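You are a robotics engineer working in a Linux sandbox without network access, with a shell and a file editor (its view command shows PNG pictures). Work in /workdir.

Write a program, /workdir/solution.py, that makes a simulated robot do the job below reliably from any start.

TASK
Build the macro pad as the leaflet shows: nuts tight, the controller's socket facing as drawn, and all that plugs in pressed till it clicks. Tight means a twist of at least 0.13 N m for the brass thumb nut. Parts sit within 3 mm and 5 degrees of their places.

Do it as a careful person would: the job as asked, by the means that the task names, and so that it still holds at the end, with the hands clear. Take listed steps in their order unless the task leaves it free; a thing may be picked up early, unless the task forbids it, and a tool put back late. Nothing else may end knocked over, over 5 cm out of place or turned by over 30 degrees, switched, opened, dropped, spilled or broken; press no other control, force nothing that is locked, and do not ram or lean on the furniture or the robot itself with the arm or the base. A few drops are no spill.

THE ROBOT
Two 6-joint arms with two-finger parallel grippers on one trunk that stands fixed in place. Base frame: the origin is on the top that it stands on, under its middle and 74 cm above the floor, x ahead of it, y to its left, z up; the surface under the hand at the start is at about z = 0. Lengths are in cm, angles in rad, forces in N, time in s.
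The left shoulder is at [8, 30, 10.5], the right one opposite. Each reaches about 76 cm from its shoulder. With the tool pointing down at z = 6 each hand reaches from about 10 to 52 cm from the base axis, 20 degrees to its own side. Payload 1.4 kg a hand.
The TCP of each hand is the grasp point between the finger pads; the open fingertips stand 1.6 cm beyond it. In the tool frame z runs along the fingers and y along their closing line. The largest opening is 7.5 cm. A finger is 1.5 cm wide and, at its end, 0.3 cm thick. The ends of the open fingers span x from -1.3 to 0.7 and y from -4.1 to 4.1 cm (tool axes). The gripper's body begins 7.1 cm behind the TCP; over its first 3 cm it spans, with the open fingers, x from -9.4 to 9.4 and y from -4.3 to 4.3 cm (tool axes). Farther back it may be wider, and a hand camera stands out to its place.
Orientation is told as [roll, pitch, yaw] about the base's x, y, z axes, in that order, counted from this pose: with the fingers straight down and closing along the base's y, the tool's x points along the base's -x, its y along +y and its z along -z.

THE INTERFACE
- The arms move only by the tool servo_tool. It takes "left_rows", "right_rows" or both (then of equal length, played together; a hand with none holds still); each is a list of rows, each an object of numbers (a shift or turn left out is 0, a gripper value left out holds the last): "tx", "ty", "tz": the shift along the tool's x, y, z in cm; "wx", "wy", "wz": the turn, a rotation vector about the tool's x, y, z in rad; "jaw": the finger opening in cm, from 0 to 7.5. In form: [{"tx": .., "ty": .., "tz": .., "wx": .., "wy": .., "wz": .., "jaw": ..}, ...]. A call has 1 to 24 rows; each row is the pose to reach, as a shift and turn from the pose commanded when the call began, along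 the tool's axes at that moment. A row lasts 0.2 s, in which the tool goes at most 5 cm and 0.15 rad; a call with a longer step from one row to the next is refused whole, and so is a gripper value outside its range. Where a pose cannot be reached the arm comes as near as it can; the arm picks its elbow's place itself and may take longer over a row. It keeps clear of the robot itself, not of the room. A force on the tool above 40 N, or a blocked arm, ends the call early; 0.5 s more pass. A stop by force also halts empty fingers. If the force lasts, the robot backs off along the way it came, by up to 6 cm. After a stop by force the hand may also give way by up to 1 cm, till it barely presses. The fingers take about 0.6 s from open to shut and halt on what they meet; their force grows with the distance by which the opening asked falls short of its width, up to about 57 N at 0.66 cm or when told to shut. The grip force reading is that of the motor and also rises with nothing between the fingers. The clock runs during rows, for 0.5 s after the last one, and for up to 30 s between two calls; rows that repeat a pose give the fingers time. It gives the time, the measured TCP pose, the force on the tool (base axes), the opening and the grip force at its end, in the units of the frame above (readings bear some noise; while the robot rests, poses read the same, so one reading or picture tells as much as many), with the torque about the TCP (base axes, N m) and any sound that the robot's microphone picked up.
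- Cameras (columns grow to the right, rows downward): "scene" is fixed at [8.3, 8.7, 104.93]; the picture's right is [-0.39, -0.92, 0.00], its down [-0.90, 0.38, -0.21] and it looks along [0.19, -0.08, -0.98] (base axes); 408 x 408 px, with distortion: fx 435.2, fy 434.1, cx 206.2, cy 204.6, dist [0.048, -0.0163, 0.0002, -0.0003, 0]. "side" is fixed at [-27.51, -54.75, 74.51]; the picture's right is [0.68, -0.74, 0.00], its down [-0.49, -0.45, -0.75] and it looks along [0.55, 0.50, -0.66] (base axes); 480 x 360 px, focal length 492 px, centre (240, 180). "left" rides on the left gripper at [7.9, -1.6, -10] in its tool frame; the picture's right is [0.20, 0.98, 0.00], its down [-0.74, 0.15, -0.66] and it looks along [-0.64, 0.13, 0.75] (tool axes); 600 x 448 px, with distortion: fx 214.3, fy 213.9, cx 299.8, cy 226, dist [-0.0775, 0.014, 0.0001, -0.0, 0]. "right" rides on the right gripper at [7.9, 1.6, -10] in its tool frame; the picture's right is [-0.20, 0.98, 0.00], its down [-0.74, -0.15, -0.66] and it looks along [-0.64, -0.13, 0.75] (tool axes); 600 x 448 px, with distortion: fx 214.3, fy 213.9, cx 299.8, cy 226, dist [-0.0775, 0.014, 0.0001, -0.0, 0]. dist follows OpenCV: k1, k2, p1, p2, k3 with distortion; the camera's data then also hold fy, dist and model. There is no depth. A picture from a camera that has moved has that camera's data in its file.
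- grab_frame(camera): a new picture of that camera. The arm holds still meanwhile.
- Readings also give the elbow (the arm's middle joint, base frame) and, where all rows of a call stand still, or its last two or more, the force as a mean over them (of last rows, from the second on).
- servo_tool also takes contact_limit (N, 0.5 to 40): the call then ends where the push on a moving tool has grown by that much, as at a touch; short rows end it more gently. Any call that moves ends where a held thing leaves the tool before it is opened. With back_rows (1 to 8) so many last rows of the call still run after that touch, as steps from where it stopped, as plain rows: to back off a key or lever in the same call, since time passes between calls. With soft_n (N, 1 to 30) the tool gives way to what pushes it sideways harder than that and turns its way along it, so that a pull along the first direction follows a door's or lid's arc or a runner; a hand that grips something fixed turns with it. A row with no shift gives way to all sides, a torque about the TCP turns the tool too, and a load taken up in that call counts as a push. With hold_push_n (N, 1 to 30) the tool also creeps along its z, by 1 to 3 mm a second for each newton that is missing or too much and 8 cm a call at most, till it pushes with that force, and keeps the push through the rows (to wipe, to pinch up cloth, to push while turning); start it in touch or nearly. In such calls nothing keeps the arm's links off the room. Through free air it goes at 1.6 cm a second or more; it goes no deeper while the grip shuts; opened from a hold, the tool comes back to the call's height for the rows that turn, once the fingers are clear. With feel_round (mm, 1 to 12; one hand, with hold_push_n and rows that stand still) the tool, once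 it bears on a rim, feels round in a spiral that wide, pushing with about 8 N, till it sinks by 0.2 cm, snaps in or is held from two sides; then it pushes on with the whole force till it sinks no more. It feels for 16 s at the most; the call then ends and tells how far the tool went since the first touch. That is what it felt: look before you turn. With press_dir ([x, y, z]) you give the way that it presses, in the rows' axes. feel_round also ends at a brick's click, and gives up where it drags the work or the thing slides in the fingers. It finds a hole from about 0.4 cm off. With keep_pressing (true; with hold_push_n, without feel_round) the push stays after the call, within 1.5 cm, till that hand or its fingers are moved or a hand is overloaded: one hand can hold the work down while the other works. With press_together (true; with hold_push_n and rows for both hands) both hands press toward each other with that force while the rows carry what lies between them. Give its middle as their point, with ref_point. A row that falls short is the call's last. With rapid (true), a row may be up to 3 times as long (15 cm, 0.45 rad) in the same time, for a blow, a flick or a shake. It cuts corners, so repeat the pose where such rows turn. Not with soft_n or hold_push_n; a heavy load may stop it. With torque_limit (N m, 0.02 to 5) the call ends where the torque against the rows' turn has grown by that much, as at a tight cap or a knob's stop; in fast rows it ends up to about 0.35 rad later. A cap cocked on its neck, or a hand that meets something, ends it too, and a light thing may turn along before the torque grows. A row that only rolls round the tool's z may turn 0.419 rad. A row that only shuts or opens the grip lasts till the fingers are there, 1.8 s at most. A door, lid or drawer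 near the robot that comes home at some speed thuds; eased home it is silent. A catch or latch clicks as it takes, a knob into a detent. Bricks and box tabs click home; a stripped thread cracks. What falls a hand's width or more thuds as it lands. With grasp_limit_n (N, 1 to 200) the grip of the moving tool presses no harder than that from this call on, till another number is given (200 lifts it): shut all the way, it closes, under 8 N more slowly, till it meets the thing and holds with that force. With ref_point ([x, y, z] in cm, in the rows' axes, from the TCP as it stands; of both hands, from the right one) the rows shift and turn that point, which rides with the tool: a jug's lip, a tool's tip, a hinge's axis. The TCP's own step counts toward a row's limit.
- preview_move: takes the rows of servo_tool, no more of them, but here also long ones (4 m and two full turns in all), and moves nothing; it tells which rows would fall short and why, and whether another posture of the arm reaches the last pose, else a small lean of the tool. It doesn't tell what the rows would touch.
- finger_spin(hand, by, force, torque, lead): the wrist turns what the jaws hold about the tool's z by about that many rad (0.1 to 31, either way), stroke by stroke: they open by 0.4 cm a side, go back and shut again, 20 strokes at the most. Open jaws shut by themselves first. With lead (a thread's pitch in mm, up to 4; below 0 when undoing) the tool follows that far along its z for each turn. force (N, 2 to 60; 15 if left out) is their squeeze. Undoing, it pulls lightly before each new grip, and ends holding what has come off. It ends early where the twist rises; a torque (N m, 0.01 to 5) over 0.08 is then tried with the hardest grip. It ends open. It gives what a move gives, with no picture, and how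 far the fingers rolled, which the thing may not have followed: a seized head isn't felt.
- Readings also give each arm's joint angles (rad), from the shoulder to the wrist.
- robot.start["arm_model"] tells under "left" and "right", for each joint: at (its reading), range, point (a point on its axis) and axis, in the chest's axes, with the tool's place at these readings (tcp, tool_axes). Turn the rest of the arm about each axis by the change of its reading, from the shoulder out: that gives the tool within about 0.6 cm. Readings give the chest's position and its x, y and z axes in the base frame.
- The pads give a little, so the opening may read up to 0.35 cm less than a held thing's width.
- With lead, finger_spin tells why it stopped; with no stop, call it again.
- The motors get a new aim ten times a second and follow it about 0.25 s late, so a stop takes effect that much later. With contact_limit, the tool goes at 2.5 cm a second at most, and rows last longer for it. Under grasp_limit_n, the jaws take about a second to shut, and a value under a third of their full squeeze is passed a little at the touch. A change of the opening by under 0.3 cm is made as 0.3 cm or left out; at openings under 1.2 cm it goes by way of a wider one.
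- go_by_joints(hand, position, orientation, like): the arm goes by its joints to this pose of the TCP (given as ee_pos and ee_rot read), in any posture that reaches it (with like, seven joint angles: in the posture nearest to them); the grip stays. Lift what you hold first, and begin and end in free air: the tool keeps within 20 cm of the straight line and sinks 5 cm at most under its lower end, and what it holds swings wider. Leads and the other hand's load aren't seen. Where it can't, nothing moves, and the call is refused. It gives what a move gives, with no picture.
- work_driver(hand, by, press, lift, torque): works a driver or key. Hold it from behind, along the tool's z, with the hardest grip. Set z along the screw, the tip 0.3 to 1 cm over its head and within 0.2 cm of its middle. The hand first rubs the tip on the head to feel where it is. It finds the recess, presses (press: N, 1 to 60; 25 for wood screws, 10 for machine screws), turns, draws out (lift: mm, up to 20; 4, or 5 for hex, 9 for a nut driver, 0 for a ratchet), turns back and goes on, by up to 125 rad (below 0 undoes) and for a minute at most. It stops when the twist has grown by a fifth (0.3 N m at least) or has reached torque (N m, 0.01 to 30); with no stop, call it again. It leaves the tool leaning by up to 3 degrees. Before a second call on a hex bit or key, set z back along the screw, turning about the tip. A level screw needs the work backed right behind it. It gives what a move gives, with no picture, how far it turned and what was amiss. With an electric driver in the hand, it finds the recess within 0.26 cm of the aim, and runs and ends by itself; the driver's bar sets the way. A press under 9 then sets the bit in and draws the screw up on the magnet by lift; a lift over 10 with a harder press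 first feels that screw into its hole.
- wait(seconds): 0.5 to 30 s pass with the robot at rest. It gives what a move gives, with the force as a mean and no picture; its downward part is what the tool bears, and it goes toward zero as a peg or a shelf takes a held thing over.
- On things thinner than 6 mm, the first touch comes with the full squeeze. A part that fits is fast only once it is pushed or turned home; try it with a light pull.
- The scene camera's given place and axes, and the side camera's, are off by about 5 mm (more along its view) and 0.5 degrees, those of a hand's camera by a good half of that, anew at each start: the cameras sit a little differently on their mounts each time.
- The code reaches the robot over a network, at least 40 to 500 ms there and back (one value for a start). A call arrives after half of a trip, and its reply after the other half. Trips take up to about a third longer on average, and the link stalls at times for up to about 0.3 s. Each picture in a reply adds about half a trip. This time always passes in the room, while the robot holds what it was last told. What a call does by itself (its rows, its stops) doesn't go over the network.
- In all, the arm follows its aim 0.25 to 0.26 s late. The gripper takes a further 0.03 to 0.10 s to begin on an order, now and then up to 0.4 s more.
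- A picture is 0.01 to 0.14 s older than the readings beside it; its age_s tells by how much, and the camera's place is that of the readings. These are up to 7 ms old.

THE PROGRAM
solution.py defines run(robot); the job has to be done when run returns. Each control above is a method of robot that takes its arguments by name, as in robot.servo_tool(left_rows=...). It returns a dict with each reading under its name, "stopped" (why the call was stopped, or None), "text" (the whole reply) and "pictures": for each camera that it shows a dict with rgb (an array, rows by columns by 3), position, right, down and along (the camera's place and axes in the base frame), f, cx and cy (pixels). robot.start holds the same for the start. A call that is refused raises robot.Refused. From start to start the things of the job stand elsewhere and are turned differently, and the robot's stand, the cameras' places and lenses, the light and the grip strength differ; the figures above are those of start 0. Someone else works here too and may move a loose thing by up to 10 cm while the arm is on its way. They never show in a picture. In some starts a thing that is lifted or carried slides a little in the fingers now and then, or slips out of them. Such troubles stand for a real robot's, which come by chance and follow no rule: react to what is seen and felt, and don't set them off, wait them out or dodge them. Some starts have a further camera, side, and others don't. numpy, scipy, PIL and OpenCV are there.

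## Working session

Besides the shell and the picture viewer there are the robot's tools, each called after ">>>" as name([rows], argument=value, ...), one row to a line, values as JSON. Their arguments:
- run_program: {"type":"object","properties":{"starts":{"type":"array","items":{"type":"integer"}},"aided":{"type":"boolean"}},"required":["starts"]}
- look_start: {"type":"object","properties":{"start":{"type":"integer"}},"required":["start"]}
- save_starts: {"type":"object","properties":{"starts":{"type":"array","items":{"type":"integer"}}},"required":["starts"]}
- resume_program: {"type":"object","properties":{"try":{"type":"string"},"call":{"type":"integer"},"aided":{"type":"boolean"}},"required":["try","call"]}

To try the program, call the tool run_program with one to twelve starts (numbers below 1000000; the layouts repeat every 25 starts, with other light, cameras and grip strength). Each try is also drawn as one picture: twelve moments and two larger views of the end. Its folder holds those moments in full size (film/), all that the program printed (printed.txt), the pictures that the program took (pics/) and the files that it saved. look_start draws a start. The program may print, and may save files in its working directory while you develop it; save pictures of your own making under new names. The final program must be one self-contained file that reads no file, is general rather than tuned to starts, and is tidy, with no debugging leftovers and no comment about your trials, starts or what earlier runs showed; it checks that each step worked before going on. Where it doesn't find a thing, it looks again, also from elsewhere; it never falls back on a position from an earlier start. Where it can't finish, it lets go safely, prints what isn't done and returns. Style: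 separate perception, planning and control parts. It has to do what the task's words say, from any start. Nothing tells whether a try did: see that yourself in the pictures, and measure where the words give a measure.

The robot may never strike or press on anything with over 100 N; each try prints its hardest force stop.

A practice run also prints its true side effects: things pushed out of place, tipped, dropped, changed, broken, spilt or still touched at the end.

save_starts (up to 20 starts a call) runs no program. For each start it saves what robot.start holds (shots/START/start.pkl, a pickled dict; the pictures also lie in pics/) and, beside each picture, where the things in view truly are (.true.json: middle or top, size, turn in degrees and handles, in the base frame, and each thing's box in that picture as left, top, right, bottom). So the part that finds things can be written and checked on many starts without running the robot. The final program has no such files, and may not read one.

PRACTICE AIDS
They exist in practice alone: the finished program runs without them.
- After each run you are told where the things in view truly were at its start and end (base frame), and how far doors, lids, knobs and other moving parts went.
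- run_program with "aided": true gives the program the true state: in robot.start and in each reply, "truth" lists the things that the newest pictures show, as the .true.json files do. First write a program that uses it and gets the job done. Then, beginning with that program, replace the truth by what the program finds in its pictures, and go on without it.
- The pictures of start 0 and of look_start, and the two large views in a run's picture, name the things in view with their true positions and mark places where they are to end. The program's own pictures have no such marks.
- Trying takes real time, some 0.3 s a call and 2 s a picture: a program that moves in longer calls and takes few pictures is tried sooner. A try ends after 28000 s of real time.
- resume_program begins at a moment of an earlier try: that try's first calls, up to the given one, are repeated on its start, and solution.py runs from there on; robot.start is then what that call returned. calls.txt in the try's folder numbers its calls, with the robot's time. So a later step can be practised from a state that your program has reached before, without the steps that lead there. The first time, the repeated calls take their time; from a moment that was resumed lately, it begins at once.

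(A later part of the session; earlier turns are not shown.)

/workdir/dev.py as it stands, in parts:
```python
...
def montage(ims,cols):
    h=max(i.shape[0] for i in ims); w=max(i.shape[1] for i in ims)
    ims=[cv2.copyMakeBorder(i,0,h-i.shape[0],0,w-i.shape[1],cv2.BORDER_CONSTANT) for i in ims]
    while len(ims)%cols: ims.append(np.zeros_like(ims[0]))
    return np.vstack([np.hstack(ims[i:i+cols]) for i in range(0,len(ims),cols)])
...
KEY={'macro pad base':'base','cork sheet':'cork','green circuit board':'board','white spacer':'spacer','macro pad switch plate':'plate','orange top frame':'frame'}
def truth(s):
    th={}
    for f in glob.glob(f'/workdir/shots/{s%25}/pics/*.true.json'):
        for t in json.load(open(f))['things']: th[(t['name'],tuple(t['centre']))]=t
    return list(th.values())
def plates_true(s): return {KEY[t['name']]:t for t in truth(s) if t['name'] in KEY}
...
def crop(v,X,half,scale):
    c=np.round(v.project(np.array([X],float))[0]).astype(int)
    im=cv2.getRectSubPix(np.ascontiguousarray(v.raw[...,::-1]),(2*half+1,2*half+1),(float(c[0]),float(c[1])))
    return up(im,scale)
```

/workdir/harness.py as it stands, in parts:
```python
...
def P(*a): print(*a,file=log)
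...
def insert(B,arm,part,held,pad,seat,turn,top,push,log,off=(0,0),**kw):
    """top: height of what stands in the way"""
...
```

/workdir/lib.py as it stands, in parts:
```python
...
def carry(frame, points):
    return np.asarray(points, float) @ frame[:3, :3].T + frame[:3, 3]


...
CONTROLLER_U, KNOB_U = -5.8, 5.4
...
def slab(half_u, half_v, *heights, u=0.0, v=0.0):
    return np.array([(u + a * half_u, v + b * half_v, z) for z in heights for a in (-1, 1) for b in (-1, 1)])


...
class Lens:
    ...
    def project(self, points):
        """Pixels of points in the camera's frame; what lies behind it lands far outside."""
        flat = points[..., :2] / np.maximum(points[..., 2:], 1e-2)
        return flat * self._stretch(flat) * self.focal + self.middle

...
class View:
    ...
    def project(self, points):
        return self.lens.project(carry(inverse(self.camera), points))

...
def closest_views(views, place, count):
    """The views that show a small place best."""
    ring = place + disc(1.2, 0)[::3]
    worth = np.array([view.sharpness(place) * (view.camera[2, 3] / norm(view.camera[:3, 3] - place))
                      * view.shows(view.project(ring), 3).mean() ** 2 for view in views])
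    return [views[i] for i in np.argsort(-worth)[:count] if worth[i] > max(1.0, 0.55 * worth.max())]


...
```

```bash
cd /workdir; python - <<'EOF'
from dev import *
for s in range(25):
    T=truth(s); P=plates_true(s)
    hi=[(t['name'][:9],t['centre'][2],t['tilt']) for t in T if t['name'] not in KEY and (t['centre'][2]>.85 or t['tilt']>1)]
    print(s,' '.join(f"{k[:3]}({t['centre'][0]:.0f},{t['centre'][1]:.0f},{t['centre'][2]:.1f};{t['yaw']:.0f},{t['tilt']})" for k,t in P.items() if k in('base','board','cork','plate')),hi)
EOF
tail -25 runs/029_start12/solution.py; cut -c1-220 runs/029_start12/log.txt | tail -12
```

```text
0 bas(17,-5,1.6;5,0) cor(40,-8,1.3;-90,0) boa(29,-27,2.4;-23,1) pla(24,13,1.4;-87,0) []
1 bas(24,-38,1.6;-90,0) cor(40,-38,1.3;-90,0) boa(9,-57,1.7;-27,7) pla(23,-14,1.4;-89,0) []
2 bas(18,-14,1.6;34,0) cor(40,-18,1.3;-90,0) boa(28,-40,2.2;83,17) pla(24,5,1.4;-96,0) []
3 bas(12,-12,1.6;-19,0) cor(40,-18,1.3;-90,0) boa(17,-30,1.1;96,0) pla(24,5,1.4;-88,0) []
4 bas(24,-38,1.6;-90,0) cor(38,-39,1.3;-87,0) boa(27,-67,2.3;-19,1) pla(24,-15,1.4;-87,0) []
5 bas(14,-1,1.6;78,0) cor(40,-8,1.3;-96,0) boa(30,-27,2.4;0,1) pla(24,16,1.4;-90,0) []
6 bas(25,-18,1.6;-93,0) cor(40,-18,1.3;-90,0) boa(37,-34,2.5;61,0) pla(24,6,1.4;-90,0) []
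7 bas(29,-27,1.6;-83,0) cor(38,-27,1.3;-93,0) boa(38,-34,2.5;-91,2) pla(24,-4,1.4;-90,0) []
8 bas(24,-9,1.6;-99,0) cor(41,-7,1.3;-84,0) boa(20,-32,2.2;-78,14) pla(24,16,1.4;-90,0) []
9 bas(24,-18,1.6;-90,0) cor(40,-18,1.3;-91,0) boa(37,-20,2.5;109,0) pla(24,6,1.4;-90,0) []
10 bas(25,-30,1.6;-88,0) cor(40,-28,1.3;-90,0) boa(16,-50,2.0;38,7) pla(23,-7,1.4;-90,0) []
11 bas(15,-62,1.6;-69,0) cor(41,-37,1.3;-90,0) boa(40,-59,2.5;86,0) pla(24,-15,1.4;-90,0) []
12 bas(23,-21,1.6;-94,0) cor(38,-18,1.3;-94,0) boa(21,-41,1.1;-15,0) pla(26,6,1.4;-93,0) []
13 bas(10,-15,1.6;12,0) cor(40,-18,1.7;-90,4) boa(33,-31,1.8;72,4) pla(26,5,1.4;-96,0) []
14 bas(22,-2,1.6;9,0) cor(40,-8,1.3;-90,0) boa(26,-34,2.3;116,0) pla(24,16,1.4;-90,0) []
15 bas(16,-17,1.6;-91,0) cor(40,-27,1.3;-89,0) boa(26,-51,2.3;-74,0) pla(24,-4,1.4;-90,0) []
16 bas(25,-46,1.6;-77,0) cor(40,-43,1.3;-88,0) boa(28,-66,2.2;32,23) pla(24,-19,1.4;-93,0) []
17 bas(27,-38,1.6;-98,0) cor(42,-39,1.3;-88,0) boa(40,-59,2.6;-100,6) pla(24,-14,1.4;-90,0) []
18 bas(27,-11,1.6;90,0) cor(40,-8,1.3;-90,0) boa(40,-29,2.5;-70,0) pla(24,16,1.4;-90,0) []
19 bas(24,-18,1.6;-90,0) cor(40,-18,1.3;-90,0) boa(20,-42,1.9;61,5) pla(25,5,1.4;-86,0) []
20 bas(24,-42,1.6;-94,0) cor(39,-43,1.3;-91,0) boa(25,-74,1.8;-176,15) pla(23,-20,1.4;-83,0) []
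21 bas(26,-19,1.6;-87,0) cor(40,-18,1.3;-90,0) boa(21,-44,1.9;165,9) pla(25,5,1.4;-89,0) []
22 bas(19,-14,1.6;-174,0) cor(40,-8,1.3;-90,0) boa(22,-31,2.3;106,0) pla(27,15,1.4;-88,0) []
23 bas(12,-17,1.6;178,0) cor(40,-17,1.3;-90,0) boa(35,-45,2.0;-92,18) pla(26,5,1.4;-98,0) []
24 bas(16,-15,1.6;-10,0) cor(40,-8,1.3;-90,0) boa(36,-36,2.4;173,1) pla(27,11,1.4;-90,0) [('blue key ', 0.8, 7)]
from harness import *
def run(robot):
    B,pad,held=restore(robot,'/workdir/runs/028_start12/knob.pkl'); rekey(B.scene); arm=B.right; B.room.leaflets=[(45.5,-50,-6)]
    t0=time.time(); name='knob'
    def log(s,w=None): P(s,w,txt(arm),[t[1:4] for t in true_of(arm.reply,name,'base')],round(time.time()-t0))
    def where(): return deg(twist_of(inverse(pad@shifted(KNOB_U,0,2.2))@arm.hand@held))
    where.frame=pad
    def wiggle(r):
        arm.play([{'tx':r*math.cos(a),'ty':r*math.sin(a)} for a in np.arange(8)*math.pi/4]+[{}]); log(f'wiggle {r}',where())
    log('start',where())
    for aim in (None,(0,-.15),(.14,-.08),(.06,.02),(-.05,-.08),(.06,-.2),(.06,-.08)):
        if aim: hop(arm,where,np.array(aim),.5,1.0); log('hop',where())
        for r in (.25,.45):
            if where()[2]>.85: wiggle(r)
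    if where()[2]<.85:
        for n in (4,8,12,16,20,25,30):
            r=arm.play([{}]*4,hold_push_n=n); log(n,where())
            if 'snap' in r['text'] or 'click' in r['text']: break
    arm.play([{}]*4,hold_push_n=1); log('unload',where()); arm.look()
    arm.set_jaw(2.8); log('open',where()); arm.follow([shifted(z=4)@arm.hand]); arm.look(); arm.set_jaw(6.8)
    # is moving the pad counted as a side effect?
    g=plate_grasps(BASE,pad@shifted(z=.89))[0][1]; h=pad@shifted(z=.89)@g
    B.travel(arm,shifted(z=4)@h); arm.follow([h]); arm.set_jaw(0,grasp_limit_n=30); log('grip')
    arm.follow([shifted(z=2.5)@h]); log('lifted'); h=shifted(0,-9,0)@h@flat_pose(yaw=.7)
    arm.follow([shifted(z=2.5)@h]); arm.follow([h]); arm.set_jaw(7); arm.follow([shifted(z=6)@h]); log('moved')
hop [ 0.18 -0.22  0.92 -0.18  0.27  0.21] stopped=None w=1.85 gf=56.3 F=[-0.2, 0.3, 4.4] t=633.1 [] [([23.2, -21.0, 1.6], -94.0, 0)] 72
wiggle 0.25 [ 0.16 -0.22  0.92 -0.24  0.27  0.21] stopped=None w=1.85 gf=56.1 F=[0.4, -0.7, 2.3] t=635.5 [] [([23.2, -21.0, 1.6], -94.0, 0)] 81
wiggle 0.45 [ 0.03 -0.05  0.55  0.6   0.67  0.12] stopped=None w=1.85 gf=55.8 F=[1.1, -0.1, -0.8] t=638.0 [] [([23.2, -21.0, 1.6], -94.0, 0)] 90
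4 [ 0.08 -0.07  0.11  0.32  0.26  0.08] stopped=None w=1.85 gf=55.7 F=[0.5, 0.3, 4.2] t=639.4 [] [([23.2, -21.0, 1.6], -94.0, 0)] 96
8 [ 0.08 -0.08  0.1   0.32  0.26  0.08] stopped=None w=1.85 gf=55.9 F=[0.8, 1.3, 7.8] t=640.8 [] [([23.2, -21.0, 1.6], -94.0, 0)] 101
12 [ 0.05 -0.12  0.07  0.14  0.49  0.14] stopped=None w=1.85 gf=56.1 F=[0.3, 1.2, 10.9] t=642.2 [] [([23.2, -21.0, 1.6], -94.0, 0)] 106
16 [ 0.03 -0.12 -0.04  0.03  0.37  0.14] stopped=None w=1.85 gf=55.6 F=[-0.8, 2.2, 11.9] t=643.6 ['heard: snap'] [([23.2, -21.0, 1.6], -94.0, 0)] 112
unload [ 0.05 -0.09 -0.01  0.03  0.37  0.14] stopped=None w=1.85 gf=56.1 F=[-0.8, 0.2, 4.6] t=645.0 [] [([23.2, -21.0, 1.6], -94.0, 0)] 117
open [ 0.02 -0.1   0.01  0.03  0.37  0.14] stopped=None w=2.85 gf=0.0 F=[-0.2, -0.3, 0.0] t=647.1 [] [([23.2, -21.0, 1.6], -94.0, 0)] 125
grip None stopped=None w=5.62 gf=26.3 F=[0.0, 0.4, 2.4] t=653.0 [] [([23.2, -21.0, 1.6], -94.0, 0)] 141
lifted None stopped=None w=5.62 gf=26.5 F=[0.3, 1.1, -8.1] t=653.8 [] [([22.6, -21.3, 2.8], -94.0, 1)] 150
moved None stopped=None w=6.99 gf=0.0 F=[-0.2, -0.5, -0.9] t=658.2 [] [([23.1, -29.7, 2.0], -133.0, 11)] 176
```

```bash
cd /workdir; python - <<'EOF'
import sys; sys.path.insert(0,'/workdir')
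from lib import *
from dev import *
ims=[]
for s in (12,11,7,9,3):
    V,pl=pickle.load(open(f'v/fine{s}.pkl','rb'))[:2]
    f=[v for k,v in pl.items() if 'board' in str(getattr(k,'name',k))][0]
    for u in (KNOB_U,CONTROLLER_U):
      c=carry(f,[u,0,.5])
      for v in closest_views(V,c,3)[:2 if u>0 else 1]:
        H=28;S=3; im=crop(v,c,H,S); o=np.round(v.project(np.array([c]))[0])-H
        box=carry(f,slab(.6,.6,0,.65,u=u) if u>0 else slab(.85,1.6,0,.5,u=u))
        for p in (v.project(np.vstack([box,carry(f,[[u,0,2.0]])]))-o+.5)*S: cv2.circle(im,(int(p[0]),int(p[1])),1,(0,0,255),-1)
        ims.append(im)
cv2.imwrite('v/a.png',montage(ims,6))
print([t for t in truth(12) if 'green circuit' in t['name']])
EOF
```

```text
[{'name': 'green circuit board', 'centre': [20.6, -40.8, 1.1], 'size': [20.0, 5.6, 2.1], 'yaw': -15.0, 'tilt': 0, 'foot_top_z': [0.0, 2.1]}]
```

View /workdir/v/a.png

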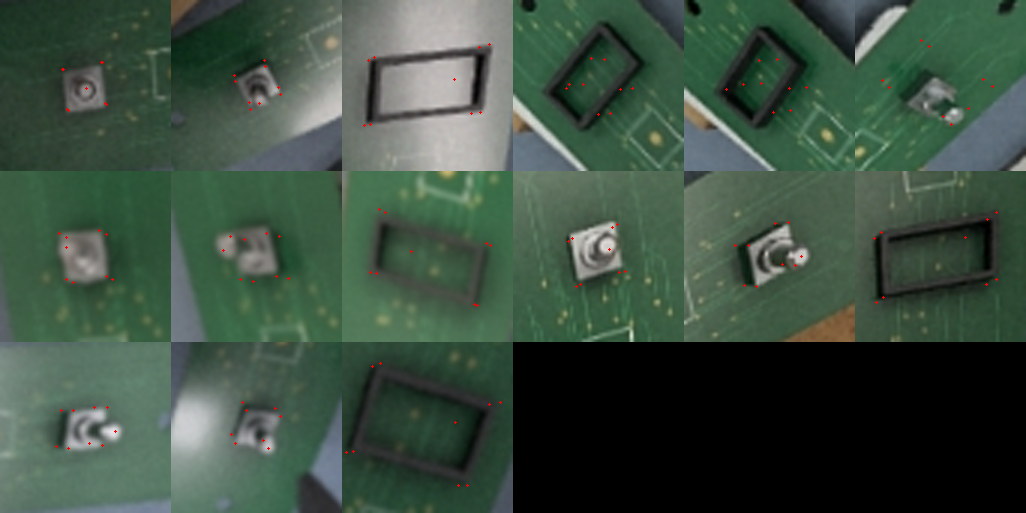

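```bash
cd /workdir; grep -H -E "^(top frame|holes|pad seen|in hand)" runs/02[2-8]*/log.txt | cut -c6-9,21-150; grep -h -E "^hop" runs/027*/log.txt | cut -c1-140 | head -24
```

```text
022_.txt:in hand 0 36 [0. 0. 0. 0. 0. 0.]
023_.txt:in hand 17 18 [-0.06 -0.04 -0.01  0.1  -0.3   1.29]
023_.txt:in hand 13 17 [ 0.05  0.03 -0.   -0.4   0.13  0.74]
023_.txt:pad seen 205 216 [ 0.01 -0.02 -0.   -0.18 -0.3   0.3 ]
023_.txt:in hand 13 17 [ 0.02 -0.    0.02  0.5   0.12  0.37] in tool [0.01 0.01 2.42]
023_.txt:top frame 202 212 [ 0.04 -0.04 -0.01 -0.13 -0.07  0.16]
023_.txt:holes 85 96 [ 0.03  0.04  0.01 -0.02 -0.09  0.05]
023_.txt:in hand 9 15 [ 0.01 -0.    0.   -0.    0.    0.03]
023_.txt:pad seen 89 116 [ 0.09  0.08 -0.04 -0.87 -0.13  0.25]
023_.txt:in hand 8 14 [ 0.07  0.   -0.    0.28  0.11 -0.42] in tool [-0.01  0.01  2.01]
023_.txt:top frame 89 115 [ 0.08  0.06 -0.04 -0.02 -0.11  0.22]
023_.txt:holes 35 54 [ 0.09  0.12 -0.02 -0.    0.02  0.07]
024_.txt:in hand 15 19 [ 0.06  0.01 -0.   -0.06  0.11 -0.72]
024_.txt:pad seen 206 215 [ 0.01 -0.04 -0.01 -0.09 -0.16  0.34]
024_.txt:in hand 13 18 [ 0.01 -0.01  0.02  0.64 -0.07  0.18] in tool [0.04 0.01 2.42]
024_.txt:top frame 203 212 [ 0.02 -0.06 -0.03 -0.1  -0.    0.25]
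024_.txt:holes 85 96 [ 0.02  0.01 -0.01 -0.02 -0.06  0.17]
028_.txt:in hand 21 23 [-0.04  0.   -0.03 -0.11 -1.09 -0.41]
028_.txt:pad seen 105 136 [ 0.01  0.08 -0.   -0.58 -0.06  0.2 ]
028_.txt:in hand 13 23 [ 0.03 -0.   -0.   -0.07  0.05 -0.11] in tool [-0.01 -0.08  2.03]
028_.txt:top frame 105 136 [ 0.    0.05 -0.01 -0.02 -0.07  0.19]
028_.txt:holes 71 86 [ 0.03  0.12  0.01 -0.   -0.    0.11]
028_.txt:in hand 11 17 [-0.06 -0.03 -0.01 -0.03 -0.06  0.3 ]
028_.txt:pad seen 96 122 [ 0.02  0.02 -0.07 -1.15 -0.27  0.27]
028_.txt:in hand 13 17 [ 0.07  0.    0.01 -0.17 -0.13  0.25] in tool [0.09 0.01 2.32]
028_.txt:top frame 86 120 [ 0.02  0.02 -0.03 -0.01 -0.02  0.15]
028_.txt:holes 31 54 [ 0.01  0.08 -0.01 -0.    0.01 -0.06]
028_.txt:in hand 16 16 [ 0.01 -0.06 -0.01  0.06 -0.02 -0.68]
028_.txt:pad seen 90 118 [-0.01  0.04 -0.08 -0.7  -0.17  0.27]
028_.txt:in hand 9 17 [-0.01  0.01 -0.01 -0.1  -0.04  0.15] in tool [-0.12 -0.01  1.81]
028_.txt:top frame 88 118 [-0.02  0.02 -0.04 -0.   -0.01  0.07]
028_.txt:holes 30 55 [-0.02  0.1  -0.02 -0.    0.01 -0.24]
028_.txt:in hand 14 16 [-0.03  0.02 -0.01  0.03 -0.08  0.13]
028_.txt:pad seen 98 140 [-0.05  0.06  0.04  0.28  0.18  0.2 ]
028_.txt:in hand 7 18 [-0.16  0.02 -0.01 -0.12 -0.07  0.04] in tool [-0.1  -0.    1.99]
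028_.txt:top frame 99 128 [-0.08  0.08 -0.    0.    0.02  0.2 ]
028_.txt:holes 57 74 [ 0.08  0.13  0.01 -0.01  0.01  0.02]
```

```bash
cd /workdir; cut -c1-330 runs/017_start12/log.txt | grep -v "^back\|^open" | tail -14; grep -h -E "^hop" runs/028*/log.txt | cut -c1-120 | head -8; tail -5 runs/017_start12/calls.txt | cut -c1-200
```

```text
pad seen 126 136 [ 0.04 -0.02  0.01 -0.42  0.2   0.32]
pad [ 23.38 -21.05   2.03] yaw 85.7 lean [ 0.04 -0.09]
turn (array([8.89, 0.22, 2.64]), np.float64(1.36)) stopped=None w=1.7 gf=12.9 F=[0.4, 1.0, 0.2] t=287.6 [] [0.06, -0.02, 0.09] [([23.2, -21.0, 1.6], -94.0), ([23.8, -12.2, 2.7], -54.0)] 18
turn (array([8.88, 0.15, 2.66]), np.float64(1.37)) stopped=None w=1.7 gf=14.3 F=[1.2, 1.8, -0.4] t=296.6 [] [-0.1, 0.04, 0.01] [([23.2, -21.0, 1.6], -94.0), ([23.8, -12.2, 2.7], -58.0)] 42
turn (array([8.91, 0.17, 2.56]), np.float64(1.37)) stopped=None w=1.7 gf=14.5 F=[2.7, 1.1, 1.2] t=304.2 [] [0.03, 0.04, 0.05] [([23.2, -21.0, 1.6], -94.0), ([23.8, -12.2, 2.7], -59.0)] 61
turn (array([8.9 , 0.15, 2.62]), np.float64(0.05)) stopped=stopped in row 9 (right hand): the torque grew by the amount asked; the commanded pose is now the measured one w=1.7 gf=15.4 F=[-1.6, -1.4, -0.2] t=311.8 ['stopped in row 9 (right hand): the torque grew by the amount asked; the commanded pose is now the measured one'] [-
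grip (array([8.74, 0.05, 2.58]), np.float64(-0.87)) stopped=None w=1.66 gf=55.7 F=[1.9, 1.4, 0.3] t=315.1 [] [0.03, 0.12, 0.03] [([23.2, -21.0, 1.6], -94.0), ([23.8, -12.2, 2.7], -59.0)] 88
tight 0.1 (array([8.73, 0.08, 2.58]), np.float64(-0.84)) stopped=stopped in row 3 (right hand): the torque grew by the amount asked; the commanded pose is now the measured one w=1.66 gf=56.1 F=[-0.5, -1.3, 0.2] t=316.1 ['stopped in row 3 (right hand): the torque grew by the amount asked; the commanded pose is now the measured on
grip (array([8.74, 0.08, 2.58]), np.float64(-0.84)) stopped=None w=1.66 gf=55.8 F=[-0.9, -0.1, 0.0] t=318.3 [] [0.0, -0.11, 0.02] [([23.2, -21.0, 1.6], -94.0), ([23.8, -12.2, 2.7], -62.0)] 98
tight 0.16 (array([8.71, 0.07, 2.59]), np.float64(-0.71)) stopped=stopped in row 5 (right hand): the torque grew by the amount asked; the commanded pose is now the measured one w=1.66 gf=55.8 F=[1.1, -0.5, 0.3] t=320.6 ['stopped in row 5 (right hand): the torque grew by the amount asked; the commanded pose is now the measured on
grip (array([8.71, 0.06, 2.59]), np.float64(-0.71)) stopped=None w=1.66 gf=56.2 F=[0.2, -0.2, 0.4] t=322.7 [] [-0.03, -0.06, 0.02] [([23.2, -21.0, 1.6], -94.0), ([23.8, -12.2, 2.7], -70.0)] 113
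tight 0.22 (array([8.74, 0.1 , 2.57]), np.float64(-0.52)) stopped=stopped in row 6 (right hand): the torque grew by the amount asked; the commanded pose is now the measured one w=1.66 gf=56.3 F=[-0.1, 0.8, 0.9] t=325.5 ['stopped in row 6 (right hand): the torque grew by the amount asked; the commanded pose is now the measured on
grip (array([8.74, 0.12, 2.57]), np.float64(-0.52)) stopped=None w=1.66 gf=56.0 F=[-0.4, -0.2, -0.5] t=327.6 [] [-0.04, -0.11, 0.02] [([23.2, -21.0, 1.6], -94.0), ([23.8, -12.2, 2.7], -82.0)] 132
tight 0.3 (array([8.78, 0.12, 2.57]), np.float64(-0.4)) stopped=stopped in row 5 (right hand): the torque grew by the amount asked; the commanded pose is now the measured one w=1.66 gf=55.9 F=[0.0, 0.2, -0.4] t=329.9 ['stopped in row 5 (right hand): the torque grew by the amount asked; the commanded pose is now the measured one'
hop [-0.15  0.03  0.3   0.38  0.23 -0.03] [-0.9, 0.2, 6.8] [([22.7, -26.6, 2.9], -94.0, 2)] []
hop [-0.01 -0.01  0.3   0.27  0.23 -0.26] [0.0, 0.1, 4.6] [([22.6, -26.7, 2.9], -94.0, 2)] []
hop [ 0.16  0.02  0.31  0.4   0.23 -0.26] [-0.7, 0.8, 5.8] [([22.7, -26.9, 2.9], -94.0, 2)] []
hop [-0.02  0.15  0.09  0.45  0.29 -0.2 ] [0.0, 0.2, 1.4] [([22.8, -26.8, 2.7], -94.0, 2)] []
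hop [ 0.14  0.05  0.29  0.4   0.23 -0.2 ] [-1.3, 0.4, 5.2] [([22.7, -26.8, 2.9], -94.0, 2)] []
hop [ 0.02 -0.11  0.3   0.39  0.23 -0.2 ] [0.3, -0.3, 4.7] [([22.6, -26.8, 2.9], -94.0, 2)] []
hop [-0.19 -0.01  0.3   0.38  0.23 -0.03] [-0.4, -0.8, 5.5] [([22.7, -26.6, 2.9], -94.0, 2)] []
hop [-0.24 -0.09  0.3   0.37  0.24 -0.03] [0.0, -0.4, 4.2] [([22.6, -26.6, 2.9], -94.0, 2)] []
213 325.5 s servo_tool
214 326.5 s servo_tool
215 327.6 s servo_tool
216 329.9 s servo_tool
217 330.9 s servo_tool
```

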